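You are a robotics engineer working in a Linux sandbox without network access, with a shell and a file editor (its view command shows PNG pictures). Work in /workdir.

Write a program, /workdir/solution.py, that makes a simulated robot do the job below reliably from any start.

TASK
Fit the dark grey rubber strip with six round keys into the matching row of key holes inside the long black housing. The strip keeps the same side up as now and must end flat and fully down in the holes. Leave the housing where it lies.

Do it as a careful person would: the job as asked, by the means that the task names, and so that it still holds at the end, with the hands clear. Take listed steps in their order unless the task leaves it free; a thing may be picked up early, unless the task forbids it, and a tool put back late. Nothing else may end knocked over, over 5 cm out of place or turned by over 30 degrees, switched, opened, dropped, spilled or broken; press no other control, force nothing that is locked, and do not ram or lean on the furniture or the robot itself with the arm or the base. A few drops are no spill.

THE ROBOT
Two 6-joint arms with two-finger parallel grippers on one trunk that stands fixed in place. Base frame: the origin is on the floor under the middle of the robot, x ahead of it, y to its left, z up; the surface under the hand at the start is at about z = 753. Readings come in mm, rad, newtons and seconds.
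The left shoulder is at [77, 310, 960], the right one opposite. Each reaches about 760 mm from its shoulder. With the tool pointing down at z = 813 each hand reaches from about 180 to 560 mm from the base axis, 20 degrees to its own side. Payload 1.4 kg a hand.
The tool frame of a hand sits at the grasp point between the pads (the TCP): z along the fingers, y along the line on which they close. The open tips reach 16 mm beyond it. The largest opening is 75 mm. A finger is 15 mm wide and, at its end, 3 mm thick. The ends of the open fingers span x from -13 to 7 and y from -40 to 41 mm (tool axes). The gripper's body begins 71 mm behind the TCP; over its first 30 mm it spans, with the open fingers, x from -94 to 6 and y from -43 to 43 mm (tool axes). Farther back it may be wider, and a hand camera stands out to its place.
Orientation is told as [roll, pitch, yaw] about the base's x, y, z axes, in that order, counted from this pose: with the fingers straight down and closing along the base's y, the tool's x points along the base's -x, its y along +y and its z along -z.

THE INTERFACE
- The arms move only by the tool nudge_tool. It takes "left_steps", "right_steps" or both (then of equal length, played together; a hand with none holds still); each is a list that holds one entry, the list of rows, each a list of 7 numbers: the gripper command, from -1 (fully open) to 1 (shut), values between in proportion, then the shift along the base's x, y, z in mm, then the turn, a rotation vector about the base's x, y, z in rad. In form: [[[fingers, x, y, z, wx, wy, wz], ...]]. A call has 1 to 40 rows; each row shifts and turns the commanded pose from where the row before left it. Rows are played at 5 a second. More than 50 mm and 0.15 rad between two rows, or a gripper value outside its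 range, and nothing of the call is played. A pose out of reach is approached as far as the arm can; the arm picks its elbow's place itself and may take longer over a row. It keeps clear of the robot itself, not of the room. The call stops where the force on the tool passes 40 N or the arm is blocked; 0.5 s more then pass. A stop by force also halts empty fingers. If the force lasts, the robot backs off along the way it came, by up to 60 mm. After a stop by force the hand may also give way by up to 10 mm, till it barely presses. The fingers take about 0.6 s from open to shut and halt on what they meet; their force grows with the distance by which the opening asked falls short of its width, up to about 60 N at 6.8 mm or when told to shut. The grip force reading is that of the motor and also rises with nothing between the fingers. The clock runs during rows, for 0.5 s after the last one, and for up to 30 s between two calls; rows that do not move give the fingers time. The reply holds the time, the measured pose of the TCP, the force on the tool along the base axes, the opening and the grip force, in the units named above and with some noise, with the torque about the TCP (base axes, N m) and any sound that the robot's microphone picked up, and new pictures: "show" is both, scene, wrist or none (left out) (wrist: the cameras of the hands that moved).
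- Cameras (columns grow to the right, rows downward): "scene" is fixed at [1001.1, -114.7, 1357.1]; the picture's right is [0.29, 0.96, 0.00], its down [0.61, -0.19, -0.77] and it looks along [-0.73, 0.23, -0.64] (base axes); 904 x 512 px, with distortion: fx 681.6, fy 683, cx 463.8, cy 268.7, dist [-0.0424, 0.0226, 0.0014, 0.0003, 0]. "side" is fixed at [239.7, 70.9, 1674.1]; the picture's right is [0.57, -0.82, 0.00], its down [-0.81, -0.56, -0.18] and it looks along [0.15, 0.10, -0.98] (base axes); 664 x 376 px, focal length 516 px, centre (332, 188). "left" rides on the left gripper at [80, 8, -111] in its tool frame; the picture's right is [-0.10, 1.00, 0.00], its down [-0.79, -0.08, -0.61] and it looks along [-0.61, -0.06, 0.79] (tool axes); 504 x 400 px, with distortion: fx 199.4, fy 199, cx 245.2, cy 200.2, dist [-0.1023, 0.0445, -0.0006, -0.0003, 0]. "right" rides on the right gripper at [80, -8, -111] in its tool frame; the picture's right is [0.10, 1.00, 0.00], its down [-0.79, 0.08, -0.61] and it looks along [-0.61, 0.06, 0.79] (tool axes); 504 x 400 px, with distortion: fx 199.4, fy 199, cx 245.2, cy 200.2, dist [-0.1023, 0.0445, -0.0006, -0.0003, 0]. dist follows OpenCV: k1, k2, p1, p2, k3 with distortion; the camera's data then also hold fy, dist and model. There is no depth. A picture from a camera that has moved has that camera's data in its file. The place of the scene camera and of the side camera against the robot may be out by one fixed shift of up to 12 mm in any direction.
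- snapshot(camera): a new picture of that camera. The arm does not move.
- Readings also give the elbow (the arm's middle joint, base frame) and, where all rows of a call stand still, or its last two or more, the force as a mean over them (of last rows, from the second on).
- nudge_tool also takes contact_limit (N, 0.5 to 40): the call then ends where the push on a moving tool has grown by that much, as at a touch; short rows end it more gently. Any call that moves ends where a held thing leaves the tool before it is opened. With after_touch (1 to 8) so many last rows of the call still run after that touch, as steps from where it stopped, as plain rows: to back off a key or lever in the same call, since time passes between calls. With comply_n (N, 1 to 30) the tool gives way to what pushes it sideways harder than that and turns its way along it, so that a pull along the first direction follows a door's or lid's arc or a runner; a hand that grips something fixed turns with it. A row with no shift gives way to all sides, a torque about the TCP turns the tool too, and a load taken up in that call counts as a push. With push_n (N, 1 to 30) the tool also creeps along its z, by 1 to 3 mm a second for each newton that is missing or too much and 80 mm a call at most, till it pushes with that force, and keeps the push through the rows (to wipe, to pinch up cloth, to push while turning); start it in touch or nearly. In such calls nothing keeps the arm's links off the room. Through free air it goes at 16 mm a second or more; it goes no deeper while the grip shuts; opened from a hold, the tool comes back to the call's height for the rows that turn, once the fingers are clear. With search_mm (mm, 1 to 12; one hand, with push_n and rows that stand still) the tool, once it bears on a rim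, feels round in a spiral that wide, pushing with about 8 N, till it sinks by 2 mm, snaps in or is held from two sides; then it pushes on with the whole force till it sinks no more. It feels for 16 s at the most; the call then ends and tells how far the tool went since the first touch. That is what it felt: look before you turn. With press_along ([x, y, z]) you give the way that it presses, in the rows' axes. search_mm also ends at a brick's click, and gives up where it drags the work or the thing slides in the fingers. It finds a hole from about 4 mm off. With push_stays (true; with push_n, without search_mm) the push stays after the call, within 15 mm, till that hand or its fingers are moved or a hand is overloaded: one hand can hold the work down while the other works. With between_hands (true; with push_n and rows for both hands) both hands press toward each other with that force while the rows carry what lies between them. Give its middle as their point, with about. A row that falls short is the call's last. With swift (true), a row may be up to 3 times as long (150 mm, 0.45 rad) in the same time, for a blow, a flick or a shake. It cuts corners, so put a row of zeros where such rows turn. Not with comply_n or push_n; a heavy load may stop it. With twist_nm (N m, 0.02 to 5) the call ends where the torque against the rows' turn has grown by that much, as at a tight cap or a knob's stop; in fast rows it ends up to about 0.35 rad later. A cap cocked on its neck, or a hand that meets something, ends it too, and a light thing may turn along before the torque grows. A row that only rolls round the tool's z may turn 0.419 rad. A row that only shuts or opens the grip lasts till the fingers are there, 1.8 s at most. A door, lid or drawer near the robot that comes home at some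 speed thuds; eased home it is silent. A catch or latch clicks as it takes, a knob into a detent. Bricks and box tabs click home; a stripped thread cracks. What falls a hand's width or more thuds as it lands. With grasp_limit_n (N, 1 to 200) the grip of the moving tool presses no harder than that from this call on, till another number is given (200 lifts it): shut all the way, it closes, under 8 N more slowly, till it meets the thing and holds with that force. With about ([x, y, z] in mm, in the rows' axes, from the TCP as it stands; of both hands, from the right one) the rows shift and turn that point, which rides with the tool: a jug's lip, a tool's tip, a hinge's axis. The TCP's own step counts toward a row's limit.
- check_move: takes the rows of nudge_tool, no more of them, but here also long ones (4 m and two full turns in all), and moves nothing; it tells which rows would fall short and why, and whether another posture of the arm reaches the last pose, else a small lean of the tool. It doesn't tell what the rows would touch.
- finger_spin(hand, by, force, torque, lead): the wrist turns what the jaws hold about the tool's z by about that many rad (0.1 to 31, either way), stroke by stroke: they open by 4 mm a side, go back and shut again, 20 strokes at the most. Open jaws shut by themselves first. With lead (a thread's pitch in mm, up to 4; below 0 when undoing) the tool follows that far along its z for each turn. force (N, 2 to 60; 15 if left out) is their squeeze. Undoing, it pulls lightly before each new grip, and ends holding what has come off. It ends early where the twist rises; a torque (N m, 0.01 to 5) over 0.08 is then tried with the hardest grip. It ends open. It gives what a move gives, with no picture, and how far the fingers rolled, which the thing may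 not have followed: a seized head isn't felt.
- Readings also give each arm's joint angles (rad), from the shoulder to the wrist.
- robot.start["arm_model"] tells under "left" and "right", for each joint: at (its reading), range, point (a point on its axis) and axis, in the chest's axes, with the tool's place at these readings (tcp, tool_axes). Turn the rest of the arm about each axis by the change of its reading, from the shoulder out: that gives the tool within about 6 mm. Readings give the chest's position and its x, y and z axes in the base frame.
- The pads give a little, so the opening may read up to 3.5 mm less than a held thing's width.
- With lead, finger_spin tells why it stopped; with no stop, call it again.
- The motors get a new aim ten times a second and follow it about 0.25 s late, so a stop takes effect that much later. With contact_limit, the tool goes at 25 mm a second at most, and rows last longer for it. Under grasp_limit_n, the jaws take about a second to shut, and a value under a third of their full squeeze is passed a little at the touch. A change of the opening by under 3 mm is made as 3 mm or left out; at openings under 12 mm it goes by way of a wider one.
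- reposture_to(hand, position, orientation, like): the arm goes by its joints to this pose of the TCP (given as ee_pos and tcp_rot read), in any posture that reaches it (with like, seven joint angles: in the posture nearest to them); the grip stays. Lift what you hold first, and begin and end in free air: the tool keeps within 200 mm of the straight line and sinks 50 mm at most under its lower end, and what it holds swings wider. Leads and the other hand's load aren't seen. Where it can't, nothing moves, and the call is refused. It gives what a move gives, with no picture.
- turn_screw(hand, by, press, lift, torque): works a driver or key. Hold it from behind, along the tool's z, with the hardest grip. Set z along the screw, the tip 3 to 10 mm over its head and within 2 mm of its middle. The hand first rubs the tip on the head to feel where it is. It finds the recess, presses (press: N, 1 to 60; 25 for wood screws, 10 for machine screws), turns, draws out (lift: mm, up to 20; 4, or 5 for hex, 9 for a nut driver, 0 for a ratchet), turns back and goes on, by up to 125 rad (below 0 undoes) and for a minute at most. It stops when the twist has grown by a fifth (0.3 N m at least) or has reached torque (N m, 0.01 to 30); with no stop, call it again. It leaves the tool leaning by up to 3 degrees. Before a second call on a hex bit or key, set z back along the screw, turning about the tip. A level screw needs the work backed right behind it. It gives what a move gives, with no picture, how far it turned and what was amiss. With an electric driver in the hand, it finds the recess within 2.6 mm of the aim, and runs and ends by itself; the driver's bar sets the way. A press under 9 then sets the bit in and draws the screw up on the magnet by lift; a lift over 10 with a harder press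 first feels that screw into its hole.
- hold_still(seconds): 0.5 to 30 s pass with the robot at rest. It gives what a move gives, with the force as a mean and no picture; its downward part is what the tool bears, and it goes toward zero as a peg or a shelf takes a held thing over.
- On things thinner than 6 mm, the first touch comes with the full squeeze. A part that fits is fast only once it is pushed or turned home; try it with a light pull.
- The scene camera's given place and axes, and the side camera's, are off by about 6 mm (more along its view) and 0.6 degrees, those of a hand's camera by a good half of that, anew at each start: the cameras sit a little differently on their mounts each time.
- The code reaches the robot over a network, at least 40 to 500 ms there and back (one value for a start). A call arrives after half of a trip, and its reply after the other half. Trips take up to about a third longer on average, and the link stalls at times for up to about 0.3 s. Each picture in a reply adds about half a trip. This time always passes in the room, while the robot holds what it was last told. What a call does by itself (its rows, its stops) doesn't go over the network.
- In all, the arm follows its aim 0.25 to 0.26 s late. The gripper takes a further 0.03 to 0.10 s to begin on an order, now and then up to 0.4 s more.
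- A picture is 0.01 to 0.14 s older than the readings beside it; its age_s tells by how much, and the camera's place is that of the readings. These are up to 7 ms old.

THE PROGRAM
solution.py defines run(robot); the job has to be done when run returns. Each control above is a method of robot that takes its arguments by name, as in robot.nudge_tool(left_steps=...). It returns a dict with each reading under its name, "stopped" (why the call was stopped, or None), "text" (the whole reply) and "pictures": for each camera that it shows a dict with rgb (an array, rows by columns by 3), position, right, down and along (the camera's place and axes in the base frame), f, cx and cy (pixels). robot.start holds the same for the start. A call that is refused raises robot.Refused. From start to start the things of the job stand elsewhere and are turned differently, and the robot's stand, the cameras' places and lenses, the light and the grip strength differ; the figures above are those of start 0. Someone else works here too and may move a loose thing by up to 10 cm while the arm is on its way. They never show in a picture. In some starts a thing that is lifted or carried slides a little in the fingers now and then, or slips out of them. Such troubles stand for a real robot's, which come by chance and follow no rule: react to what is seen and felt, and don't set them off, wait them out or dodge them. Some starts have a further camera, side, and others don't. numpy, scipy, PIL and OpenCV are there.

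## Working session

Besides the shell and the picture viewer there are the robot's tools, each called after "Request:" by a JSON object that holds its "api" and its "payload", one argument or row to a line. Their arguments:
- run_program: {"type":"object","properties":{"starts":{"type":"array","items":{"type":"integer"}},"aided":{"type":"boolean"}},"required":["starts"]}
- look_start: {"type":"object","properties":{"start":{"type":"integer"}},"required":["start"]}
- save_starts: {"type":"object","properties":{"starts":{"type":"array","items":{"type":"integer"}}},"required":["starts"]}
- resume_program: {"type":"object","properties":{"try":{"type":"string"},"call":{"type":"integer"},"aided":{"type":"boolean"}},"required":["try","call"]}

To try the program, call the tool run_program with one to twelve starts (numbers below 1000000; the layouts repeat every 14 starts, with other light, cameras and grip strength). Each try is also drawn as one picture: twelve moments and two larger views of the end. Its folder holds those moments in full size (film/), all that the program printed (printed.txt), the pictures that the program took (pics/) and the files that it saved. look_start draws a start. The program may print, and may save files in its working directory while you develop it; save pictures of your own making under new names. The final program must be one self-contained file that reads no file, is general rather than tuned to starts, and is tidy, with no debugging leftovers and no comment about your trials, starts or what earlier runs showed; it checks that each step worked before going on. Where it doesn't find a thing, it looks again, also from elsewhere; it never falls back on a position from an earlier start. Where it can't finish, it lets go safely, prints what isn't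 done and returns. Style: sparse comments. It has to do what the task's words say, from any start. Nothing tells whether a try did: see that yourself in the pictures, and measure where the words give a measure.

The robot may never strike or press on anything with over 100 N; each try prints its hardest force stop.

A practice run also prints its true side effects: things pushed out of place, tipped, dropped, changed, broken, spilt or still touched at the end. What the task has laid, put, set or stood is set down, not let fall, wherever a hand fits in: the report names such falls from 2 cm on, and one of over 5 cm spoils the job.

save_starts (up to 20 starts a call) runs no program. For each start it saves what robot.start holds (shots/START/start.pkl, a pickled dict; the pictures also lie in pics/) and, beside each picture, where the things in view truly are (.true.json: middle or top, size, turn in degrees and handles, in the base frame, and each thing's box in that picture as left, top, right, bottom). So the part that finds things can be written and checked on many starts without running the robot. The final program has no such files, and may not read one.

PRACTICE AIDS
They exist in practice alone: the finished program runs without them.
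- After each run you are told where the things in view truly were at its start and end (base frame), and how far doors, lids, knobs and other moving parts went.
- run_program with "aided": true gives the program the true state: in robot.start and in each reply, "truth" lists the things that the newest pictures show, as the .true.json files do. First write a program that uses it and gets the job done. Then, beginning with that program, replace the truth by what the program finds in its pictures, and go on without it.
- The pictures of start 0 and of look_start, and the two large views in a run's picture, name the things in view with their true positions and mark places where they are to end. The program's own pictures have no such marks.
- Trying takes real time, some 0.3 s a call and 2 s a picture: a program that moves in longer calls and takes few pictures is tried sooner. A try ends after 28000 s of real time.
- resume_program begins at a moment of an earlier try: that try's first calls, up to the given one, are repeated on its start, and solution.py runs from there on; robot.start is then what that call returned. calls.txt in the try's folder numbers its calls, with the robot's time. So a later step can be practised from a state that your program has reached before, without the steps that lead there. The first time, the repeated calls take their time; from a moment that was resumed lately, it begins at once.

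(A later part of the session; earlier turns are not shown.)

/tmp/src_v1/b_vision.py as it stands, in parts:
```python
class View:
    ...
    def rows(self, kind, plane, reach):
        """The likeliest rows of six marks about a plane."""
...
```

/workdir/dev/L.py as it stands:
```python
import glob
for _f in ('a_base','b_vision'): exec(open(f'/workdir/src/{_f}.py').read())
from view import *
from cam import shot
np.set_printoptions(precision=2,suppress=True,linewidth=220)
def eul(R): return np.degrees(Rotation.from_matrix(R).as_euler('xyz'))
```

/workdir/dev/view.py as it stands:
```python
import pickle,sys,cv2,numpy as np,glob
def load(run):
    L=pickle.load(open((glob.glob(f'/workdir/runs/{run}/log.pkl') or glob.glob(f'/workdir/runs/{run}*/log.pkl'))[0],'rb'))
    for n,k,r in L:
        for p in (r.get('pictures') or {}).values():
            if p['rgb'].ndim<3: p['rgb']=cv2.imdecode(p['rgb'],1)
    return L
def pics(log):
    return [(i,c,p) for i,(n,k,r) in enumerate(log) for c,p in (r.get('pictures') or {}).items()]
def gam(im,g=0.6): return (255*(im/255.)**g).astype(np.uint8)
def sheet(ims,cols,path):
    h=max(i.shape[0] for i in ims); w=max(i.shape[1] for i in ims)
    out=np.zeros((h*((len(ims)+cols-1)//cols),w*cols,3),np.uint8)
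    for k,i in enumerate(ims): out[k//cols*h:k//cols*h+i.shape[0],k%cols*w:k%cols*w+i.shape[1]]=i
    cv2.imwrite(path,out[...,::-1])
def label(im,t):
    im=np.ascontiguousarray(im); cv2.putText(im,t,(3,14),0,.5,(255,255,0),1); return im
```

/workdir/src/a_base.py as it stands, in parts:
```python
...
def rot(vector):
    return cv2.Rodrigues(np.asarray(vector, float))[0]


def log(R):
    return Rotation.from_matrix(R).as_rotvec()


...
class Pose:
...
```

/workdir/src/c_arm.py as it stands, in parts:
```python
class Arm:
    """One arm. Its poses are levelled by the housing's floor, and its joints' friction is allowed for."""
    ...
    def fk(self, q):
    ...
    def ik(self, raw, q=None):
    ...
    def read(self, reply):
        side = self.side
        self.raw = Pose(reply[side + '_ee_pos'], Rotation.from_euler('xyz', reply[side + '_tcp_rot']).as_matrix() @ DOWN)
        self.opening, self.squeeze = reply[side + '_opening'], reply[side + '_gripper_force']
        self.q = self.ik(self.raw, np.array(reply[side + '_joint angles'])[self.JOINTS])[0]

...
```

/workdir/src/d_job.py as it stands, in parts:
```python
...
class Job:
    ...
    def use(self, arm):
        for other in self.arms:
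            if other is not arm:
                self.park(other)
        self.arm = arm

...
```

```bash
cd /workdir; cat > dev/lg.sh <<'E'
#!/bin/bash
# compact log
sed -E 's/ +/ /g; s/\[ /[/g; s/\.0([],  ])/\1/g; s/ rms=[0-9.]+//g' /workdir/runs/$1/log.txt | cut -c1-${2:-200}
E
chmod +x dev/lg.sh; dev/lg.sh 021_start0 | head -24; echo; dev/lg.sh 021_start5 | grep -v 'strip \[' | head -75
```

```text
[1] located housing [507.82 -90.36 747.5 ] [-0.21 0.26 -14.93] n=30/30 [239.7 70.9 1674.1] T [497, 40, 757] 34 0 [753, 762] H [507, -85] -15.0
[2] located strip [499.82 34.97 742.62] [-0. -1.25 34.47] n=6/6 [239.7 70.9 1674.1] T [497, 40, 757] 34 0 [753, 762] H [507, -85] -15.0
[2] right 18 None
[5] housing [506.58 -84.59 763.89] [-0.64 -1.01 -17.86] n=25/25
[7] housing [504.64 -82.3 764.28] [0.04 -0.17 -17.82] n=24/24
[7] lean [1.25 0.45 0. ]
[10] strip [494.77 42.13 765.45] [0.02 -0.77 31.02] n=6/6 T [497, 40, 757] 34 0 [753, 762] H [507, -85] -15.0
[12] strip [494.89 41.81 768.29] [0. 0.05 31.05] n=6/6 T [497, 40, 757] 34 0 [753, 762] H [507, -85] -15.0
[14] strip [496.15 40.86 767.13] [0. -0.25 30.79] n=6/6 T [497, 40, 757] 34 0 [753, 762] H [507, -85] -15.0
[26] touch [-2.6 -0.6 -1.1 -2.4 -2.2 -1.2 -2. -3.7 -0.3 -0.1 -0.4 0. ]
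[27] strip [497.19 41.45 766.13] [0. -0.35 30.37] n=5/5 T [497, 40, 757] 34 0 [753, 762] H [507, -85] -15.0
[27] tip [6.62 -0. 14.78]
[29] strip [497.45 41.38 766.66] [-0. -0.42 30.46] n=5/5 T [497, 40, 757] 34 0 [753, 762] H [507, -85] -15.0
[29] miss [-4.28 -0.42 -5.2 ]
[31] strip [496.24 42.49 767.52] [-0. -0.49 30.87] n=6/6 T [497, 40, 757] 34 0 [753, 762] H [507, -85] -15.0
[31] miss [0.24 -1.04 1.88]
[33] strip [495.14 42.35 768.31] [-0. -0.01 31.05] n=6/6 T [497, 40, 757] 34 0 [753, 762] H [507, -85] -15.0
[33] miss [1.45 -0.52 1.09]
[35] strip [496.55 43.37 766.77] [0. -0.9 30.83] n=6/6 T [497, 40, 757] 34 0 [753, 762] H [507, -85] -15.0
[35] miss [-2.48 -0.46 0.71]
[37] strip [498.02 45.34 764.79] [-0. -1.44 30.93] n=5/5 T [497, 40, 757] 34 0 [753, 762] H [507, -85] -15.0
[37] miss [-6.44 -0.87 -3.11]
[39] strip [495.93 43.71 766.33] [-0. -0.7 31.18] n=4/4 T [497, 40, 757] 34 0 [753, 762] H [507, -85] -15.0
[39] SETBACK the strip is not where it was seen

[1] located housing [503.11 -6.7 742.27] [-0.12 0.14 2.74] n=16/16 [-44.4 19.7 1885.2] T [428, 99, 757] 132 0 [753, 762] H [499, -22] 2.0
[2] left 15 None
[5] housing [501.37 -29.49 765.84] [-3.38 0.26 6.33] n=23/23
[7] housing [499.93 -24.16 765.74] [-0. 0.01 6.35] n=22/23
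[7] lean [2.7 2.05 0.05]
[27] touch [-3. -0.8 -3.6 -1.2 -1.3 -2. -1.6 -3.9 -1.3 -1.6 -0.1 -0.1 0. ]
[28] tip [5.68 -0. 10.99]
[30] miss [-2.97 -0.1 -1.92]
[32] miss [0.12 0.1 -1.32]
[34] miss [0.66 -0.36 -0.91]
[36] miss [-2.84 -1.87 -0.17]
[38] held [-3.52 1.72 11.29] [-179.98 -15.66 179.92] 15.2 5 T [428, 99, 758] 132 3 [753, 762] H [499, -22] 2.0
[38] shut [-0.8 0.5 -0.1] bite 2.2
[40] held [-2.94 1.99 9.82] [-179.97 -16.15 179.9 ] 15.2 5 T [432, 97, 796] 132 3 [791, 802] H [499, -22] 2.0
[40] SETBACK a pose is out of reach
[50] touch [-2. -1.9 -2.7 -0.1 -0.4 -1.1 -0.5 -0.2]
[54] left 18 None
[62] miss [-1.84 -1.28 0.67]
[64] held [-2.95 1.56 11.43] [-179.98 -18.94 179.92] 15.6 5 T [428, 97, 757] 133 0 [753, 762] H [499, -22] 2.0
[64] shut [-0.6 0.6 -1.3] bite 2.39
[66] held [-1.05 1.97 8.94] [179.99 -20.06 -179.96] 15.6 6 T [432, 95, 797] 133 0 [793, 802] H [499, -22] 2.0
[68] held [-1.23 2.94 9.14] [179.98 -19.95 -179.94] 15.6 6 T [500, -20, 797] -177 5 [791, 803] H [499, -22] 2.0
[68] rel [0.55 1.23 41.86] [5.63 0.07 0.15] fit [2.14 38.73] | H [499.75 -25.35 765.6 ] [-0.21 -0.37 6.2 ] n=14/14
[70] held [-1.05 2.49 9.13] [179.96 -20.03 -179.89] 15.6 6 T [500, -24, 776] -178 5 [770, 782] H [499, -22] 2.0
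[70] rel [-0.18 -2.17 20.65] [5.94 0.19 -0.1 ] fit [1.56 17.63] | H [498.97 -25.7 765.43] [-0.31 -0.42 6.2 ] n=14/14
[73] held [-1.23 2.7 9.17] [179.97 -19.97 -179.91] 14.8 6 T [498, -22, 769] -177 5 [763, 774] H [499, -22] 2.0
[73] rel [-1.57 -0.69 13.02] [6.05 0.2 0.13] fit [1.6 10.02] | H [500.1 -23.45 766.52] [-0.42 -0.51 6.38] n=15/15
[73] tips 9.14
[75] held [-1.29 2.52 9.06] [179.96 -19.97 -179.89] 14.8 6 T [498, -23, 769] -178 5 [763, 775] H [499, -22] 2.0
[75] rel [-1.24 -1.24 13.7 ] [5.88 -0.05 -0.21] fit [1.43 10.54] | H [500.41 -23.22 766.54] [-0.53 -0.46 6.43] n=15/15
[75] tips 9.54
[77] held [-1.29 2.52 9.01] [179.96 -20.02 -179.89] 14.8 6 T [498, -22, 762] -178 5 [757, 768] H [499, -22] 3.0
[77] rel [-1.56 -0.15 6.95] [5.77 0.29 -0.16] fit [1.75 4.04] | H [499.83 -22.99 765.73] [-0.41 -0.46 6.46] n=14/14
[77] tips 2.98
[78] release 17.1 0.1
[82] final None T [492, -18, 780] -178 2 [774, 786] H [492, -18] 2.0
[82] SETBACK the strip is not fully down in the holes
[104] SETBACK the strip was not found
[125] SETBACK the strip was not found
[146] SETBACK the strip was not found
[167] SETBACK the strip was not found
[188] SETBACK the strip was not found
[209] SETBACK the strip was not found
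```

```bash
cd /workdir/dev; python - <<'E'
from L import *
L=load('021_start5'); side='left'
for i in range(74,86):
    n,k,r=L[i]; rows=k.get(side+'_steps',[[[0]]])[0]
    print(i,len(rows),round((1-rows[0][0])*37.5,2),r.get(side+'_opening'),r.get(side+'_gripper_force'),r.get(side+'_force'),r.get(side+'_ee_pos'),r.get(side+'_tcp_rot'),{x:y for x,y in k.items() if 'steps' not in x})
d={i:p for i,c,p in pics(L)}
L0=load('021_start0'); d0={i:p for i,c,p in pics(L0)}
f=lambda p,t: label(gam(cv2.resize(p['rgb'][110:290,160:340],None,fx=3.5,fy=3.5,interpolation=cv2.INTER_CUBIC)),t)
sheet([f(d[77],'77'),f(d[82],'82'),f(d0[27],'0:27'),f(d0[39],'0:39')],2,'/tmp/a.png')
E
cd ..; dev/lg.sh 021_start1 | grep -v 'strip \[' | grep -v held | tail -62;  dev/lg.sh 021_start11 | grep -v 'strip \[' | grep -v held | tail -32
```

```text
74 1 0.0 14.8 46.9 [9.1, -8.1, -0.8] [495.2, -28.4, 788.3] [0.035, -0.351, 0.098] {}
75 1 0.0 14.8 47.4 [6.8, -5.8, 0.2] [495.2, -28.2, 788.0] [0.037, -0.351, 0.098] {'show': 'wrist'}
76 4 0.0 14.8 47.0 [6.5, -5.6, 0.0] [494.5, -26.9, 780.6] [0.037, -0.346, 0.099] {}
77 1 0.0 14.8 46.4 [1.8, -2.4, 1.7] [494.3, -27.0, 780.4] [0.037, -0.346, 0.099] {'show': 'wrist'}
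78 5 17.6 17.1 0.1 [-7.0, 5.2, -0.2] [493.8, -26.7, 780.4] [0.038, -0.342, 0.098] {}
79 2 17.6 17.1 0.0 [-11.6, 10.1, -0.5] [490.3, -26.6, 783.2] [0.049, -0.331, 0.093] {}
80 2 17.6 17.1 0.1 [-11.2, 9.2, -0.2] [489.3, -27.4, 804.8] [0.06, -0.323, 0.085] {}
81 4 30.0 17.9 0.0 [-3.1, 3.1, -0.5] [487.6, -26.7, 801.1] [0.067, -0.316, 0.084] {}
82 1 30.0 17.9 0.1 [-3.1, 3.8, -0.5] [487.6, -26.8, 801.1] [0.067, -0.316, 0.084] {'show': 'wrist'}
83 3 30.0 18.2 0.1 [9.3, -8.0, -0.8] [475.8, -16.2, 865.4] [0.065, -0.316, 0.084] {}
84 1 30.0 18.2 0.1 [6.1, -4.3, 0.0] [474.9, -15.7, 866.2] [0.067, -0.316, 0.084] {'show': 'wrist'}
85 1 37.5 None None None None None {'camera': 'side'}
[7] lean [0.2 -1.35 -0. ]
[12] strip None T [474, 4, 757] 19 0 [753, 762] H [435, -105] 167.0
[12] SETBACK the strip is not where it was seen
[16] right 12 None
[28] touch [-4.3 -2.9 -1.6 -0.1 -0.2 0. ]
[29] tip [8.32 0.02 22.51]
[31] miss [-3.36 -0.85 -4.81]
[33] miss [-2.42 0.13 -3.78]
[35] miss [-1.7 1.05 -4.33]
[37] miss [-3.97 1.06 -3.02]
[39] miss [-1.01 0.24 -3.71]
[41] miss [-0.45 -0.03 -1.79]
[43] miss [-0.13 -0.38 -1.65]
[45] miss [-2.47 -1.3 -4.32]
[47] miss [0.41 -0.06 1.93]
[49] miss [1.19 0.24 1.38]
[51] miss [1.4 0.51 0.3 ]
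[53] shut [1.3 0.6 2. ] bite 4.55
[56] miss [-0.78 -0.51 0.37]
[58] shut [0.1 0.2 0.2] bite 2.62
[62] rel [-1.25 5.48 39.05] [-5.19 -0.36 0.45] fit [5.42 36.2 ] | H [439.9 -108.71 755.19] [0.48 -0.23 173.54] n=14/14
[64] rel [0.37 2.4 43. ] [-5.66 -0.16 -0.05] fit [1.8 39.95] | H [439. -109.23 755.16] [0.42 -0.45 173.47] n=16/16
[66] rel [1.04 1.78 23.99] [-5.18 -0.53 -0.21] fit [1.74 21.31] | H [438.93 -109. 755.8 ] [0.77 -0.61 173.54] n=16/16
[69] rel [0.95 -1. 11.56] [-7.49 0.01 -0.02] fit [2.16 8.37] | H [438.01 -108.18 755.87] [-0.89 -0.76 173.62] n=16/16
[69] tips 9.0
[71] rel [-0.01 -0.79 9.65] [-4.84 0.34 -0.06] fit [1.44 6.79] | H [438.81 -108.33 755.88] [0.18 -0.44 173.55] n=16/16
[71] tips 7.64
[73] rel [3.01 -0.23 14.22] [-5.05 -0.02 -0.14] fit [3.17 11.03] | H [437.84 -107.28 755.95] [0.63 -0.6 173.78] n=17/17
[73] tips 11.61
[75] rel [0.11 0.27 12.12] [-6.11 0.18 -0.12] fit [0.59 9.1 ] | H [437.97 -106.8 755.3 ] [0.19 -0.29 173.86] n=17/17
[75] tips 9.64
[77] rel [0.83 1.03 8.36] [-9.91 -0.44 -0.53] fit [1.12 5.59] | H [438.11 -108.05 755.09] [-3.84 -0.79 173.94] n=13/13
[77] tips 6.2
[79] rel [0.29 0.09 10.73] [-1.87 0.49 0.37] fit [0.56 8.01] | H [438.68 -107.95 755.35] [0.16 -0.09 173.55] n=16/16
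[79] tips 8.99
[81] rel [1.42 1.06 9.74] [-4.89 -0.25 -0.23] fit [1.6 6.78] | H [437.61 -107.4 755.28] [0.56 -0.32 173.78] n=15/15
[81] tips 7.6
[83] rel [-0.89 0.21 9.06] [-6.03 -0.06 -0.09] fit [1.08 5.92] | H [437.66 -107.13 755.72] [0.33 -0.45 173.77] n=15/15
[83] tips 6.6
[85] rel [-0.78 0.66 11.24] [-5.75 -0.07 0.19] fit [0.8 8.11] | H [438.36 -108.55 756.22] [0.34 -0.44 173.57] n=16/16
[85] tips 9.01
[87] rel [2.29 3.18 10.05] [-4.9 -0.75 0.2 ] fit [3.66 7.59] | H [438.3 -109.36 755.91] [0.78 -0.6 173.45] n=14/14
[87] tips 8.55
[89] rel [-0.09 -0.4 11.11] [-6.02 0.04 -0.04] fit [1.17 7.94] | H [438.15 -109.25 755.83] [0.35 -0.63 173.39] n=16/16
[89] tips 8.68
[91] rel [2.46 2.58 13.78] [-5.26 -0.28 -0.36] fit [3.39 10.85] | H [438.34 -108.44 756.25] [0.53 -0.52 173.63] n=16/16
[91] tips 11.3
[93] rel [2.64 1.29 13.38] [-5.55 -0.54 -0.21] fit [2.82 10.71] | H [437.69 -107.84 756.04] [0.52 -0.45 173.78] n=16/17
[93] tips 11.68
[95] rel [-0.19 0.76 13.5 ] [-5.97 0.23 0.03] fit [0.23 10.52] | H [437.65 -107.5 755.3 ] [0.13 -0.36 173.74] n=16/16
[95] tips 11.48
[97] rel [1.09 2.04 9.61] [-5.58 -0.09 0.05] fit [1.79 6.5 ] | H [438.2 -108.57 755.6 ] [0.33 -0.44 173.59] n=14/16
[97] tips 6.97
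[99] rel [-0.49 0.58 11.73] [-5.79 0.11 0.07] fit [0.54 8.64] | H [438.37 -108.58 756.03] [0.3 -0.43 173.58] n=16/16
[99] tips 9.35
[101] rel [-0.04 0.84 7.88] [-5.47 -0.06 0.02] fit [0.2 4.74] | H [438.01 -108.22 755.6 ] [0.39 -0.43 173.58] n=15/15
[101] tips 5.49
[103] rel [0.48 0.5 6.54] [-5.74 -0.16 -0.05] fit [0.56 3.49] | H [437.54 -107.23 755.72] [0.51 -0.47 173.72] n=16/16
[103] tips 4.61
[104] release 17.7 0.1
[108] final [438.53 -107.8 758.91] [-0.51 0.02 -6.54] n=6/6 T [435, -105, 760] -13 0 [755, 764] H [434, -106] 167.0
[108] rel [0.47 0.68 3.16] [-0.27 -0.44 0.01] fit [0.84 0.39] | H [437.96 -108.44 755.76] [0.24 -0.46 173.44] n=14/14
[1] located housing [426.89 24.08 747.74] [0.42 0.19 -0.04] n=27/27 [194.8 78.9 1618.4] T [343, 102, 757] 25 0 [753, 762] H [420, 12] 0.0
[2] left 8 None
[5] housing [413.02 -4.19 765.63] [-4.28 -0.93 -2.68] n=26/26
[7] housing [412.9 2.23 766.42] [-0.04 -0.33 -2.88] n=22/22
[7] lean [2.84 3.47 0.07]
[25] touch [-1.4 -2.5 -2.6 -1.7 -2. -1.5 -2.5 -1.4 -0.1 -0.2 -0.1]
[26] tip [6.84 0.01 14.83]
[28] miss [-2.86 1.68 -3.27]
[30] miss [0.64 0.66 0.82]
[32] miss [1.25 0.42 -0.31]
[34] shut [-0.7 0.1 -0.5] bite 3.62
[38] rel [1.3 -2.52 43.31] [5.7 -0.16 -0.57] fit [2.73 40.27] | H [411.48 2.45 764.51] [-0.15 0.35 -2.79] n=13/14
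[40] rel [-0.47 -1.41 21.72] [5.56 -0.03 -0.28] fit [1.11 18.55] | H [411.5 2.19 765.07] [0.23 0.57 -2.65] n=15/15
[43] rel [0.31 -1.37 12.44] [5.24 -0.21 -0.01] fit [0.81 9.45] | H [412.89 3.89 765.32] [0.43 0.57 -2.42] n=13/13
[43] tips 8.24
[45] rel [0.99 -1.25 7.25] [5.57 0.15 -0.02] fit [1.13 4.19] | H [411.94 2.2 765.25] [0.5 0.53 -2.57] n=13/13
[45] tips 3.06
[46] release 16.3 0.2
[49] release 18 0.1
[53] final [412.88 1.63 768.69] [0.5 -0.1 -2.68] n=6/6 T [421, 11, 760] 0 0 [755, 764] H [420, 11] 0.0
[53] rel [1.18 -0.44 2.21] [-0.19 -0.78 -0.03] fit [1.37 -0.22] | H [411.69 2.16 766.49] [0.69 0.68 -2.64] n=13/13
```

View /tmp/a.png

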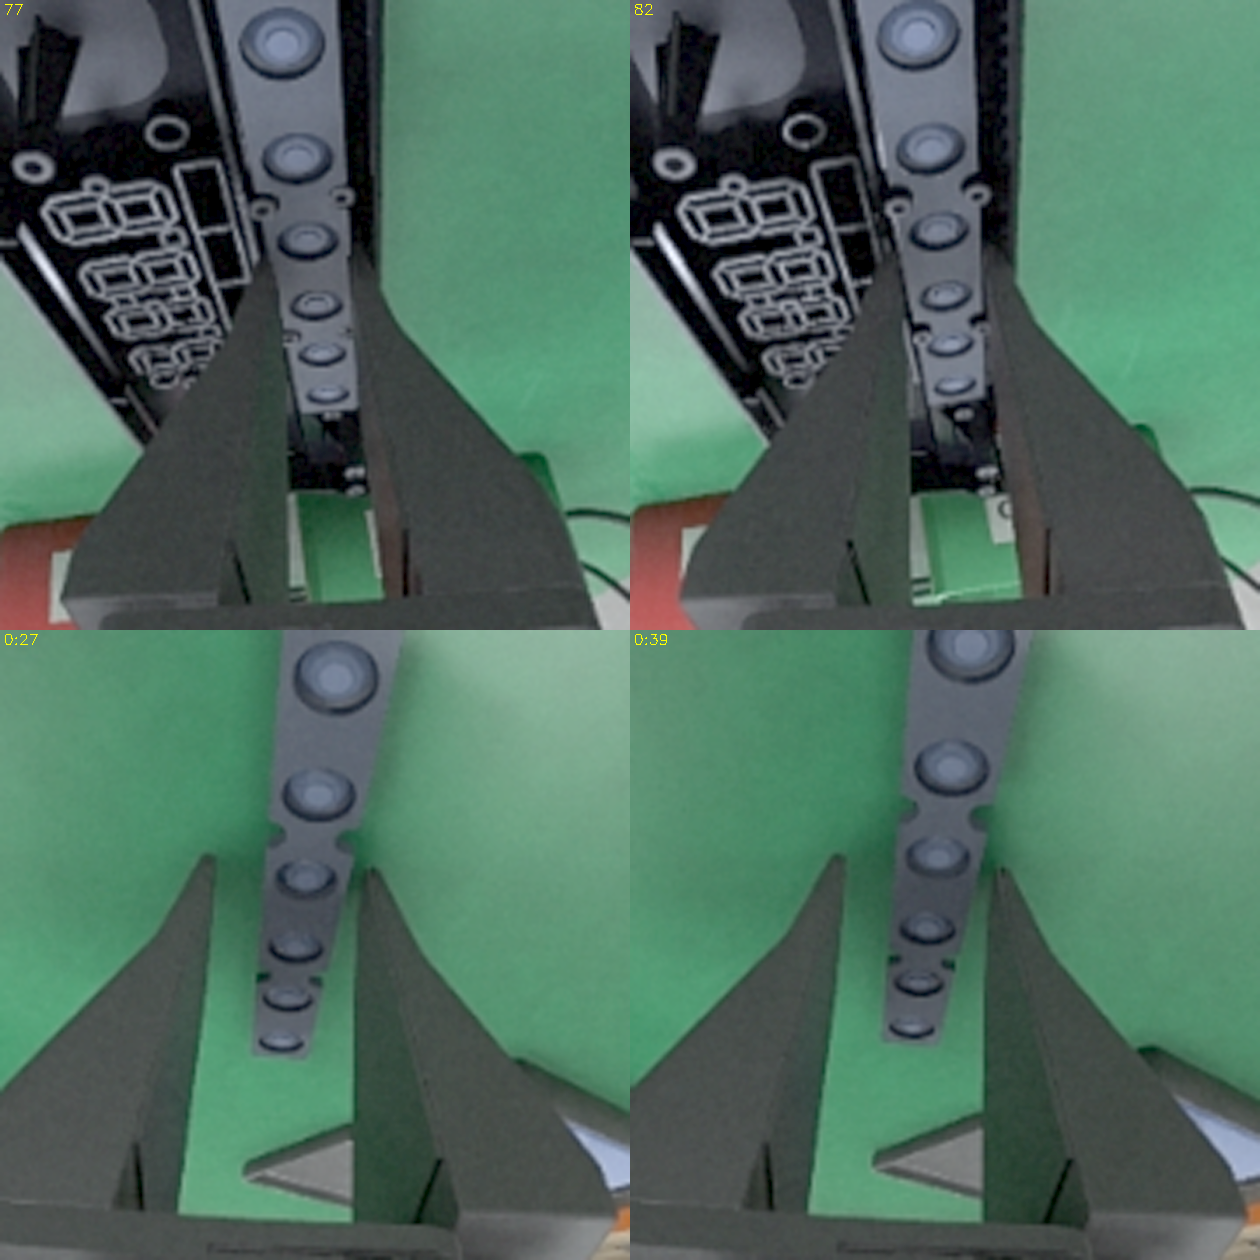

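```bash
cd /workdir/dev; cat > j1.py <<'E'
from L import *
exec(open('/workdir/src/c_arm.py').read())
class R: pass
def trace(run,side):
    L=load(run); r=R(); r.start=L[0][2]; a=Arm(r,side); aim=a.raw; out=[]
    for i,(n,k,rep) in enumerate(L):
        rows=k.get(side+'_steps')
        if not rows: continue
        rows=np.array(rows[0])
        for w in rows: aim=Pose(aim.p+w[1:4],rot(w[4:])@aim.R)
        a.read(rep)
        if rep['stopped']: aim=a.raw
        out.append((i,len(rows),a.ik(aim)[0],a.q.copy(),a.raw.p,np.array(rep[side+'_force']),'show' in k,aim.p))
    return out
if __name__=='__main__':
    np.set_printoptions(precision=1,suppress=True,linewidth=220,formatter={'float':lambda x:f'{x:6.1f}'})
    T=trace(sys.argv[1],sys.argv[2]); lo,hi=map(int,sys.argv[3:5])
    for p,t in zip(T,T[1:]):
        if lo<=t[0]<=hi: print(t[0],t[1],'dcmd',(t[2]-p[2])*1000,'dq',(t[3]-p[3])*1000,'lag',(t[2]-t[3])*1000,t[4])
E
python j1.py 021_start1 right 26 58;python j1.py 021_start1 right 66 104 | awk 'NR%2==0 || 1' | grep -v 'dcmd \[   0.0    0.0    0.0' | grep -v 'dcmd \[ *-\?0.0 *-\?0.0 *-\?0.0'; ./lg.sh 021_start1 | grep 'strip \[' | cut -c1-70 | tail -16
```

```text
26 1 dcmd [  -0.0    2.4    3.3   -5.7   -0.0   -0.0] dq [   0.0    0.1    0.2   -0.3    0.0   -0.0] lag [   3.8   18.3   -6.8   -3.5   -5.7   -0.1] [ 479.0    2.2  772.0]
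27 1 dcmd [  -0.0    2.4    3.1   -5.6   -0.0   -0.0] dq [  -0.0    0.2    0.4   -0.6   -0.0    0.0] lag [   3.8   20.5   -4.0   -8.5   -5.7   -0.1] [ 479.0    2.2  771.8]
28 1 dcmd [  -0.0    2.5    3.0   -5.5   -0.0   -0.0] dq [   0.0    0.0    0.0    0.0    0.0    0.0] lag [   3.8   23.0   -1.0  -14.0   -5.7   -0.1] [ 479.0    2.2  771.8]
29 1 dcmd [  -0.0   -0.0    0.0   -0.0   -0.0   -0.0] dq [  -0.0   -0.1   -0.2    0.3   -0.0   -0.0] lag [   3.8   23.1   -0.8  -14.3   -5.7   -0.1] [ 479.0    2.2  771.9]
30 1 dcmd [   3.4   -6.6  -23.9   31.7    1.3   16.8] dq [   3.0    0.9   -7.9   10.3    0.9   13.9] lag [   4.2   15.6  -16.8    7.1   -5.3    2.8] [ 477.5    3.6  773.4]
31 1 dcmd [   0.0    0.0   -0.0    0.0    0.0    0.0] dq [   0.0    1.0   -2.4    1.4    0.0    0.0] lag [   4.1   14.6  -14.4    5.7   -5.3    2.7] [ 477.6    3.7  773.5]
32 1 dcmd [  -0.0  -19.6   -0.3    1.8    0.7   -2.7] dq [  -0.1    3.5  -10.1    5.9   -3.9   -0.1] lag [   4.2   -8.6   -4.5    1.6   -0.6    0.1] [ 477.8    4.6  774.3]
33 1 dcmd [   0.0    0.0   -0.0    0.0    0.0   -0.0] dq [  -0.2   -2.6    2.8   -2.1    0.3   -0.3] lag [   4.4   -6.0   -7.3    3.7   -0.9    0.4] [ 478.1    4.6  774.9]
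34 1 dcmd [  -0.0   -6.1    1.1   -1.8   10.1  -11.4] dq [   3.9   -6.6   14.7  -13.6    9.2   -5.1] lag [   0.4   -5.5  -20.9   15.6   -0.0   -5.9] [ 478.3    5.1  774.5]
35 1 dcmd [   0.0    0.0   -0.0    0.0    0.0    0.0] dq [   0.2    1.4   -3.6    2.2    0.0    0.2] lag [   0.3   -6.9  -17.3   13.4   -0.0   -6.1] [ 478.4    5.3  774.7]
36 1 dcmd [  -8.6   -1.3   -4.0    2.1  -12.2   -0.7] dq [  -4.9    2.3   -6.9   10.6   -6.5   -1.7] lag [  -3.5  -10.4  -14.4    4.9   -5.7   -5.1] [ 478.4    3.4  775.3]
37 1 dcmd [  -0.0    0.0   -0.0    0.0   -0.0   -0.0] dq [  -0.3    0.2   -0.4    0.2   -0.0   -0.3] lag [  -3.2  -10.6  -14.1    4.8   -5.7   -4.8] [ 478.5    3.3  775.3]
38 1 dcmd [  -3.6   29.6  -18.1    5.9    1.2    2.6] dq [  -3.3    0.4    3.3  -10.8   -0.6    0.5] lag [  -3.5   18.6  -35.4   21.5   -3.9   -2.7] [ 480.8    3.0  774.3]
39 1 dcmd [   0.0    0.0   -0.0    0.0    0.0    0.0] dq [   0.0    0.9   -2.7    1.7    0.0    0.0] lag [  -3.6   17.7  -32.7   19.8   -3.9   -2.7] [ 480.9    3.1  774.5]
40 1 dcmd [  -0.3  -29.3    8.4   -1.9    7.5    1.3] dq [  -0.1   -5.6    0.5    1.3    0.7   -0.2] lag [  -3.8   -6.0  -24.7   16.6    3.0   -1.2] [ 481.5    3.3  777.2]
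41 1 dcmd [  -0.0   -0.0    0.0   -0.0   -0.0   -0.0] dq [  -1.0   -0.7    2.9   -2.2    0.2    1.0] lag [  -2.7   -5.4  -27.7   18.8    2.8   -2.1] [ 481.7    2.8  776.8]
42 1 dcmd [   0.1   25.1   -5.6    4.8    0.8    1.7] dq [  -0.4    9.4  -19.4   15.3    1.0   -0.2] lag [  -2.2   10.4  -13.9    8.3    2.6   -0.2] [ 481.8    2.4  777.0]
43 1 dcmd [  -0.0   -0.0    0.0   -0.0   -0.0   -0.0] dq [  -0.0   -0.9    3.0   -2.1   -0.0   -0.0] lag [  -2.2   11.3  -16.9   10.4    2.6   -0.2] [ 481.7    2.3  776.7]
44 1 dcmd [   4.8  -29.1   19.7  -10.8   -0.2    0.9] dq [   2.5   -8.9   26.1  -15.0    0.7    0.6] lag [   0.1   -8.9  -23.2   14.6    1.7    0.1] [ 479.5    2.2  774.6]
45 1 dcmd [   0.0    0.0   -0.0    0.0    0.0    0.0] dq [  -0.2    0.0   -0.4    0.2   -1.0   -0.2] lag [   0.3   -8.9  -22.8   14.4    2.7    0.3] [ 479.5    2.3  774.7]
46 1 dcmd [   2.2   24.6  -18.6   11.2    0.4    2.6] dq [   1.4    6.7  -35.3   23.3   -1.2   -0.8] lag [   1.1    9.0   -6.0    2.3    4.3    3.7] [ 481.2    4.6  780.2]
47 1 dcmd [  -0.0   -0.0    0.0   -0.0    0.0   -0.0] dq [  -0.2   -1.9    4.5   -4.6    0.3   -0.3] lag [   1.4   10.8  -10.5    6.9    4.0    4.0] [ 481.5    4.6  780.0]
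48 1 dcmd [   0.1   -1.2    6.1   -7.5   -0.3    2.3] dq [  -0.5    5.1   -8.6    3.4   -0.1   -0.5] lag [   2.0    4.6    4.2   -4.0    3.8    6.8] [ 482.1    4.7  779.6]
49 1 dcmd [  -0.0   -0.0    0.0   -0.0   -0.0   -0.0] dq [   0.2    0.4   -1.2    0.8    0.0    0.1] lag [   1.8    4.2    5.4   -4.8    3.8    6.6] [ 482.1    4.8  779.7]
50 1 dcmd [  -0.7  -20.7    9.1   -7.1   -0.1    2.2] dq [   0.1   -3.2    9.1   -8.7    1.6    5.9] lag [   1.1  -13.4    5.4   -3.3    2.1    2.9] [ 482.3    5.0  779.0]
51 1 dcmd [   0.0   -0.0    0.0   -0.0    0.0   -0.0] dq [   0.5   -0.2    1.2   -1.0    0.1    0.5] lag [   0.5  -13.2    4.2   -2.3    2.0    2.4] [ 482.1    5.2  778.8]
52 9 dcmd [   0.0    0.0   -0.0    0.0    0.0    0.0] dq [  -0.8   -4.3    0.6   -3.6   -0.9   -1.1] lag [   1.4   -8.9    3.6    1.3    2.8    3.4] [ 483.5    5.8  780.8]
53 1 dcmd [   0.0   -0.0    0.0   -0.0    0.0   -0.0] dq [   0.1   -0.7    1.4   -0.7    0.0    0.1] lag [   1.3   -8.2    2.3    2.0    2.8    3.3] [ 483.4    5.8  780.8]
54 4 dcmd [  -0.0   -0.0    0.0   -0.0   -0.0   -0.0] dq [   0.4   -9.3   33.2  -20.6    1.5    0.5] lag [   0.9    1.1  -31.0   22.5    1.3    2.8] [ 481.5    4.4  777.1]
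55 1 dcmd [   1.4  -30.1   42.5  -32.5   -0.3   -2.8] dq [   1.7   -9.2   11.7  -10.6   -0.2    1.3] lag [   0.6  -19.8   -0.1    0.7    1.2   -1.3] [ 481.8    5.8  778.8]
56 1 dcmd [  -0.0   -0.0    0.0   -0.0   -0.0   -0.0] dq [  -0.4   -3.7    6.1   -4.4    0.3   -0.5] lag [   1.0  -16.2   -6.2    5.1    1.0   -0.9] [ 482.0    5.6  779.1]
57 9 dcmd [   0.0    0.0   -0.0    0.0    0.0    0.0] dq [   0.3    0.7   -2.2    1.5    0.1    0.3] lag [   0.7  -16.9   -4.0    3.6    0.9   -1.2] [ 482.0    5.8  779.3]
58 1 dcmd [  -0.0    0.0   -0.0    0.0   -0.0    0.0] dq [  -0.1    0.6   -1.2    0.6   -0.0   -0.1] lag [   0.9  -17.5   -2.8    3.0    0.9   -1.0] [ 482.1    5.8  779.3]
68 3 dcmd [   5.4   22.9    6.8  -21.6   -0.4  -13.7] dq [   0.9   17.3    9.2  -20.2   -1.2   -8.5] lag [   3.9   10.9    0.1   -2.2    0.7   -3.2] [ 438.3 -107.5  788.5]
70 3 dcmd [ -14.1  -40.9   30.4  -29.2  -30.0   -5.4] dq [  -8.3  -13.6   30.1  -33.5  -23.0   -5.4] lag [  -1.9  -16.5    0.4    2.2   -6.3   -3.1] [ 438.0 -107.5  786.9]
72 2 dcmd [  14.0   31.1  -29.6   25.0   28.0   16.4] dq [   5.9    5.0  -27.6   25.4   12.9    3.0] lag [   6.4    9.8   -1.9    2.0    8.8   10.6] [ 440.2 -105.9  791.2]
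74 1 dcmd [   8.2    4.8    6.2   -0.0    8.6    4.8] dq [   9.0    5.6    2.7   -1.0    9.6    6.3] lag [   5.6    9.0    1.6    3.0    7.8    9.0] [ 437.8 -104.4  788.4]
76 2 dcmd [  -8.4    4.2   17.0  -30.3  -16.7   -2.2] dq [  -5.4    4.0    8.2  -14.1   -3.2    1.1] lag [   2.6    9.2   10.5  -13.3   -5.7    5.6] [ 438.5 -106.0  784.8]
78 4 dcmd [ -32.7  -70.3   58.2  -47.7  -67.4  -38.6] dq [ -26.6  -43.5   64.7  -64.4  -65.6  -30.6] lag [  -3.4  -17.5    2.8    4.4   -7.4   -2.3] [ 438.5 -107.6  787.4]
80 3 dcmd [  36.2   67.9  -64.3   54.2   78.3   38.4] dq [  26.8   30.5  -48.4   45.3   59.4   24.9] lag [   5.5   18.7  -10.2    8.6   10.8   10.3] [ 438.5 -104.8  786.3]
82 2 dcmd [   4.9   -5.7  -10.7   21.0    5.0   -0.6] dq [   5.2    8.4  -12.0   20.6    8.6    4.5] lag [   4.9    4.8   -9.2    9.1    7.3    5.0] [ 436.1 -104.9  785.8]
84 3 dcmd [  -8.8  -28.2   -3.1    3.1  -17.2  -12.2] dq [  -3.6   -5.4   -3.5    6.6   -5.7   -6.1] lag [  -1.4  -16.8  -10.6    8.0   -5.3   -0.1] [ 436.8 -105.1  788.9]
86 4 dcmd [  -3.5   36.3   -0.2  -14.4   -0.7    1.9] dq [  -1.9    1.2    0.8  -15.5   -2.0   -1.4] lag [  -1.5   17.6  -10.8    8.8   -4.0    2.7] [ 440.3 -104.5  787.9]
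88 2 dcmd [   0.5   -3.2  -15.0   30.0   16.6    9.7] dq [  -2.4    2.3   -6.7   23.4    2.5    3.6] lag [   0.6    9.5  -16.9   14.0    9.1    8.8] [ 437.6 -107.3  788.2]
90 3 dcmd [   0.3  -27.8    4.6  -13.3  -18.3    0.0] dq [   1.7   -1.9  -10.3    0.1   -2.9    4.2] lag [  -0.8  -16.6   -2.1    0.9   -6.3    4.6] [ 440.5 -104.2  791.0]
92 1 dcmd [   7.2    0.5    7.6   -1.4   17.8  -11.0] dq [   3.3   -4.1    8.9   -6.2    8.1   -5.3] lag [   3.1  -12.2   -3.4    6.0    3.4   -1.1] [ 439.7 -104.8  790.7]
94 3 dcmd [   1.1   22.6    3.2    8.3  -14.0   -1.1] dq [  -0.9    2.9   -1.3    8.0   -6.8   -2.4] lag [   5.9    8.3    0.3    7.2   -2.3   -0.8] [ 437.7 -105.2  790.0]
96 2 dcmd [  -6.4    7.2   14.3  -33.0   -1.1   -0.2] dq [  -1.7    6.2    5.1  -18.4    1.5    1.7] lag [  -0.0    9.0   10.9  -10.0   -3.7   -2.0] [ 439.1 -104.7  786.3]
98 4 dcmd [  -1.2  -32.2   -8.2   24.1    1.2    1.3] dq [  -1.9   -4.1    1.5    9.8   -1.5   -1.3] lag [   0.4  -19.4    0.8    4.9   -1.1    0.3] [ 437.3 -106.2  787.6]
100 4 dcmd [   0.6   32.9    6.4  -20.5    0.3    0.9] dq [  -0.4    3.0   12.5  -21.2   -1.2   -1.0] lag [  -0.2   14.0   -5.9    5.3   -1.2    2.7] [ 437.6 -105.6  784.7]
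102 1 dcmd [   6.6    0.5   -8.7    1.9    9.6    0.9] dq [   4.5    6.1   -6.9    5.2    6.1    3.3] lag [   2.0    8.0   -7.2    1.7    2.4    0.4] [ 437.4 -104.6  783.8]
[18] strip [482.85 3.27 755.72] [0. -1.63 25.4 ] n=6/6 T [474, 4, 757]
[20] strip [481.4 4.95 756.29] [-0. -1.43 25.53] n=6/6 T [474, 4, 757]
[22] strip [480.42 5.31 756.84] [-0. -1.09 25.55] n=6/6 T [474, 4, 757
[29] strip [480.6 6.07 756.69] [-0. -1.16 25.56] n=6/6 T [474, 4, 757]
[31] strip [480.52 6.02 757.56] [0. -0.88 25.48] n=6/6 T [474, 4, 757]
[33] strip [480.59 5.72 757.93] [-0. -0.87 25.49] n=6/6 T [474, 4, 757
[35] strip [480.86 5.19 758.29] [-0. -0.95 25.58] n=6/6 T [474, 4, 757
[37] strip [482.83 4.16 757.57] [0. -1.08 25.28] n=6/6 T [474, 4, 757]
[39] strip [482.33 3.54 757.47] [-0. -0.86 25.31] n=6/6 T [474, 4, 757
[41] strip [482.58 3.28 757.85] [0. -1.08 25.2 ] n=6/6 T [474, 4, 757]
[43] strip [482.06 2.88 757.61] [-0. -0.95 25.26] n=6/6 T [474, 4, 757
[45] strip [481.55 4.7 758.27] [-0. -0.96 25.33] n=6/6 T [474, 4, 757]
[47] strip [481.58 4.74 757.33] [-0. -1.17 25.42] n=6/6 T [474, 4, 757
[49] strip [481.61 4.33 757.57] [0. -0.93 25.4 ] n=6/6 T [474, 4, 757]
[51] strip [481.6 4.43 757.76] [-0. -1.06 25.46] n=6/6 T [474, 4, 757]
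[56] strip [483.26 6.84 758. ] [0.16 -1.01 25.36] n=6/6 T [476, 5, 757
```

```bash
cd /workdir/dev; python - <<'E'
from j1 import *
L=load('021_start1'); side='right'; T={t[0]:t for t in trace('021_start1',side)}
np.set_printoptions(precision=1,suppress=True,linewidth=220,formatter={'float':lambda x:f'{x:7.1f}'})
r=R(); r.start=L[0][2]; a=Arm(r,side)
for i in range(28,59):
    rep=L[i][2]; q=np.array(rep[side+'_joint angles'])[a.JOINTS]
    print(i,round(rep['time_s'],1),q*1000,'cmd-q',(T[i][2]-q)*1000,'ik-q',(T[i][3]-q)*1000,'pos-fk',T[i][4]-a.fk(q)[0].p,'F',T[i][5])
E
```

```text
28 30.7 [  623.0  1220.0   726.0  1021.0  1611.0   168.0] cmd-q [    4.1    25.4    -3.3   -12.4    -6.4    -1.5] ik-q [    0.2     2.4    -2.3     1.7    -0.7    -1.4] pos-fk [   -0.3     0.0    -0.6] F [   -3.2    -2.7     3.7]
29 31.6 [  623.0  1220.0   726.0  1021.0  1611.0   168.0] cmd-q [    4.1    25.4    -3.3   -12.4    -6.4    -1.5] ik-q [    0.2     2.3    -2.5     2.0    -0.7    -1.4] pos-fk [   -0.3     0.0    -0.5] F [   -3.0    -2.6     2.8]
30 32.5 [  627.0  1223.0   716.0  1031.0  1611.0   182.0] cmd-q [    3.4    15.8   -17.2     9.3    -5.1     1.3] ik-q [   -0.7     0.2    -0.4     2.2     0.2    -1.5] pos-fk [   -0.1    -0.7    -0.0] F [   -9.0    -6.2     0.6]
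31 33.4 [  627.0  1223.0   716.0  1031.0  1611.0   180.0] cmd-q [    3.4    15.8   -17.2     9.3    -5.1     3.3] ik-q [   -0.7     1.2    -2.8     3.6     0.2     0.5] pos-fk [   -0.1    -0.5     0.1] F [   -5.5    -4.9     0.1]
32 34.5 [  627.0  1227.0   703.0  1040.0  1607.0   180.0] cmd-q [    3.4    -7.9    -4.5     2.2    -0.4     0.5] ik-q [   -0.8     0.7     0.0     0.6     0.2     0.4] pos-fk [    0.0    -0.5    -0.4] F [   -8.0    -6.6    -0.3]
33 35.3 [  627.0  1227.0   702.0  1042.0  1607.0   180.0] cmd-q [    3.4    -7.9    -3.5     0.2    -0.4     0.5] ik-q [   -1.0    -1.9     3.8    -3.6     0.5     0.2] pos-fk [    0.5    -0.4    -0.0] F [   -1.2    -1.5    -1.1]
34 36.3 [  630.0  1220.0   717.0  1026.0  1616.0   176.0] cmd-q [    0.4    -6.9   -17.4    14.4     0.7    -6.9] ik-q [   -0.0    -1.5     3.5    -1.2     0.8    -1.0] pos-fk [   -0.2    -0.4    -0.1] F [    6.7     5.5     0.0]
35 37.1 [  630.0  1220.0   717.0  1026.0  1616.0   176.0] cmd-q [    0.4    -6.9   -17.4    14.4     0.7    -6.9] ik-q [    0.1    -0.1    -0.1     1.0     0.8    -0.8] pos-fk [   -0.1    -0.2     0.1] F [    5.6     4.6    -0.1]
36 38.1 [  625.0  1222.0   710.0  1038.0  1611.0   175.0] cmd-q [   -3.2   -10.2   -14.4     4.5    -6.4    -6.6] ik-q [    0.2     0.2    -0.0    -0.4    -0.7    -1.5] pos-fk [   -0.1     0.2    -0.1] F [   -2.0    -1.0    -0.9]
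37 38.9 [  625.0  1222.0   710.0  1038.0  1611.0   175.0] cmd-q [   -3.2   -10.2   -14.4     4.5    -6.4    -6.6] ik-q [   -0.0     0.4    -0.4    -0.2    -0.7    -1.7] pos-fk [    0.0     0.1    -0.1] F [   -1.4    -0.2    -0.6]
38 39.9 [  621.0  1222.0   714.0  1026.0  1611.0   175.0] cmd-q [   -2.8    19.4   -36.5    22.4    -5.2    -4.0] ik-q [    0.7     0.8    -1.1     0.9    -1.4    -1.3] pos-fk [   -0.4     0.4    -0.1] F [   -9.2    -6.1     1.1]
39 40.8 [  621.0  1222.0   714.0  1026.0  1609.0   175.0] cmd-q [   -2.8    19.4   -36.5    22.4    -3.2    -4.0] ik-q [    0.7     1.7    -3.8     2.6     0.6    -1.2] pos-fk [   -0.1     0.2     0.1] F [   -3.1    -2.2    -0.1]
40 41.7 [  621.0  1220.0   707.0  1033.0  1611.0   175.0] cmd-q [   -3.2    -8.0   -21.0    13.5     2.3    -2.7] ik-q [    0.6    -2.0     3.7    -3.1    -0.7    -1.5] pos-fk [   -0.1     0.3     0.1] F [    5.4     3.5    -2.9]
41 42.6 [  621.0  1220.0   707.0  1033.0  1611.0   175.0] cmd-q [   -3.2    -8.0   -21.0    13.5     2.3    -2.7] ik-q [   -0.4    -2.6     6.6    -5.3    -0.5    -0.5] pos-fk [    0.1    -0.2    -0.3] F [    4.2     3.3    -1.4]
42 43.6 [  620.0  1229.0   691.0  1045.0  1613.0   175.0] cmd-q [   -2.1     8.2   -10.7     6.3     1.1    -1.0] ik-q [    0.2    -2.3     3.2    -2.0    -1.5    -0.8] pos-fk [   -0.2     0.3     0.3] F [    3.7     3.3     0.3]
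43 44.4 [  620.0  1229.0   691.0  1045.0  1611.0   175.0] cmd-q [   -2.1     8.2   -10.7     6.3     3.1    -1.0] ik-q [    0.1    -3.2     6.2    -4.1     0.5    -0.8] pos-fk [   -0.1    -0.1     0.0] F [    0.3     1.2     0.8]
44 45.4 [  623.0  1216.0   724.0  1025.0  1613.0   175.0] cmd-q [   -0.2    -8.0   -24.0    15.5     0.9    -0.1] ik-q [   -0.4     1.0    -0.8     0.9    -0.8    -0.2] pos-fk [   -0.1    -0.2    -0.3] F [    3.6     1.3    -1.7]
45 46.2 [  623.0  1216.0   724.0  1025.0  1613.0   175.0] cmd-q [   -0.2    -8.0   -24.0    15.5     0.9    -0.1] ik-q [   -0.5     1.0    -1.2     1.1    -1.8    -0.4] pos-fk [   -0.1    -0.1    -0.2] F [    4.1     2.8    -1.2]
46 47.4 [  625.0  1222.0   691.0  1047.0  1611.0   175.0] cmd-q [   -0.0    10.7    -9.5     4.7     3.3     2.5] ik-q [   -1.2     1.7    -3.5     2.4    -1.0    -1.2] pos-fk [    0.3    -0.4     0.0] F [    4.8     3.2     0.5]
47 48.2 [  623.0  1222.0   693.0  1045.0  1611.0   175.0] cmd-q [    2.0    10.7   -11.5     6.7     3.3     2.5] ik-q [    0.6    -0.2    -1.0    -0.2    -0.7    -1.5] pos-fk [    0.1     0.5     0.3] F [   -0.2    -0.8     1.4]
48 49.2 [  623.0  1227.0   682.0  1049.0  1611.0   175.0] cmd-q [    2.1     4.5     5.6    -4.8     3.0     4.8] ik-q [    0.1    -0.1     1.4    -0.8    -0.8    -2.0] pos-fk [   -0.2    -0.0    -0.3] F [   -7.5    -5.0     0.8]
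49 50.1 [  623.0  1227.0   682.0  1049.0  1611.0   175.0] cmd-q [    2.1     4.5     5.6    -4.8     3.0     4.8] ik-q [    0.3     0.4     0.2     0.1    -0.7    -1.8] pos-fk [   -0.2     0.1    -0.2] F [   -4.9    -3.6     0.3]
50 51.1 [  623.0  1222.0   695.0  1038.0  1611.0   178.0] cmd-q [    1.4   -11.2     1.7    -0.8     3.0     4.0] ik-q [    0.4     2.2    -3.7     2.4     0.9     1.1] pos-fk [   -0.0     0.1    -0.2] F [    7.8     4.5    -1.2]
51 51.9 [  623.0  1223.0   695.0  1038.0  1611.0   180.0] cmd-q [    1.4   -12.2     1.7    -0.8     3.0     2.0] ik-q [    0.9     1.0    -2.5     1.5     1.0    -0.4] pos-fk [   -0.1     0.3     0.1] F [    3.4     1.7    -1.1]
52 55.5 [  623.0  1216.0   698.0  1033.0  1613.0   180.0] cmd-q [    1.4    -5.2    -1.3     4.2     1.0     2.0] ik-q [    0.1     3.7    -5.0     2.8    -1.9    -1.4] pos-fk [   -0.2     0.2    -0.6] F [    3.7     3.0     0.2]
53 56.4 [  623.0  1216.0   698.0  1033.0  1613.0   180.0] cmd-q [    1.4    -5.2    -1.3     4.2     1.0     2.0] ik-q [    0.2     3.1    -3.6     2.2    -1.9    -1.3] pos-fk [   -0.3     0.2    -0.6] F [    3.5     2.1    -0.8]
54 58.1 [  623.0  1211.0   726.0  1014.0  1613.0   180.0] cmd-q [    1.4    -0.2   -29.3    23.1     1.0     2.0] ik-q [    0.6    -1.3     1.6     0.6    -0.4    -0.8] pos-fk [   -0.5     0.0     0.2] F [    4.8     3.9    -1.9]
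55 59.0 [  625.0  1197.0   745.0  1000.0  1613.0   180.0] cmd-q [    0.9   -16.3    -5.8     4.6     0.7    -0.8] ik-q [    0.2     3.5    -5.7     4.0    -0.6     0.5] pos-fk [   -0.2     0.2    -0.3] F [    0.5     0.1    -0.7]
56 59.8 [  625.0  1197.0   745.0   998.0  1613.0   180.0] cmd-q [    0.9   -16.3    -5.8     6.6     0.7    -0.8] ik-q [   -0.2    -0.2     0.4     1.6    -0.3     0.0] pos-fk [   -0.4    -0.3    -0.0] F [    6.0     3.6    -1.5]
57 63.4 [  625.0  1196.0   745.0   998.0  1613.0   180.0] cmd-q [    0.9   -15.3    -5.8     6.6     0.7    -0.8] ik-q [    0.1     1.5    -1.8     3.1    -0.2     0.3] pos-fk [   -0.5    -0.2    -0.3] F [    5.5     4.1     0.5]
58 64.2 [  625.0  1196.0   745.0   998.0  1613.0   180.0] cmd-q [    0.9   -15.3    -5.8     6.6     0.7    -0.8] ik-q [    0.0     2.2    -3.0     3.7    -0.3     0.2] pos-fk [   -0.4    -0.2    -0.3] F [    5.6     3.5    -0.6]
```

```bash
cd /workdir/dev; cat > j2.py <<'E'
from j1 import *
import matplotlib; matplotlib.use('Agg'); import matplotlib.pyplot as plt
runs=[('021_start1','right'),('021_start11','left'),('021_start5','left'),('019_start11','left')]
fig,ax=plt.subplots(len(runs),6,figsize=(20,12))
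for k,(run,side) in enumerate(runs):
    L=load(run); T=trace(run,side); r=R(); r.start=L[0][2]; a=Arm(r,side); X=[]
    for t in T[3:90]:
        rep=L[t[0]][2]; J=a.fk(t[3])[1]
        tau=J[:3].T@t[5]/1000+J[3:].T@np.array(rep[side+'_torque'])
        X.append(np.r_[(t[2]-t[3])*1000,tau,t[6],t[3][2]])
    X=np.array(X)
    for j in range(6): ax[k,j].scatter(X[:,j],X[:,6+j],c=X[:,12],cmap='bwr',s=12); ax[k,j].set_title(f'{run} j{j}'); ax[k,j].grid()
plt.tight_layout(); plt.savefig('/tmp/a.png',dpi=75)
E
python j2.py
```

```text
Traceback (most recent call last):
  File "/workdir/dev/j2.py", line 2, in <module>
    import matplotlib; matplotlib.use('Agg'); import matplotlib.pyplot as plt
    ^^^^^^^^^^^^^^^^^
ModuleNotFoundError: No module named 'matplotlib'
```

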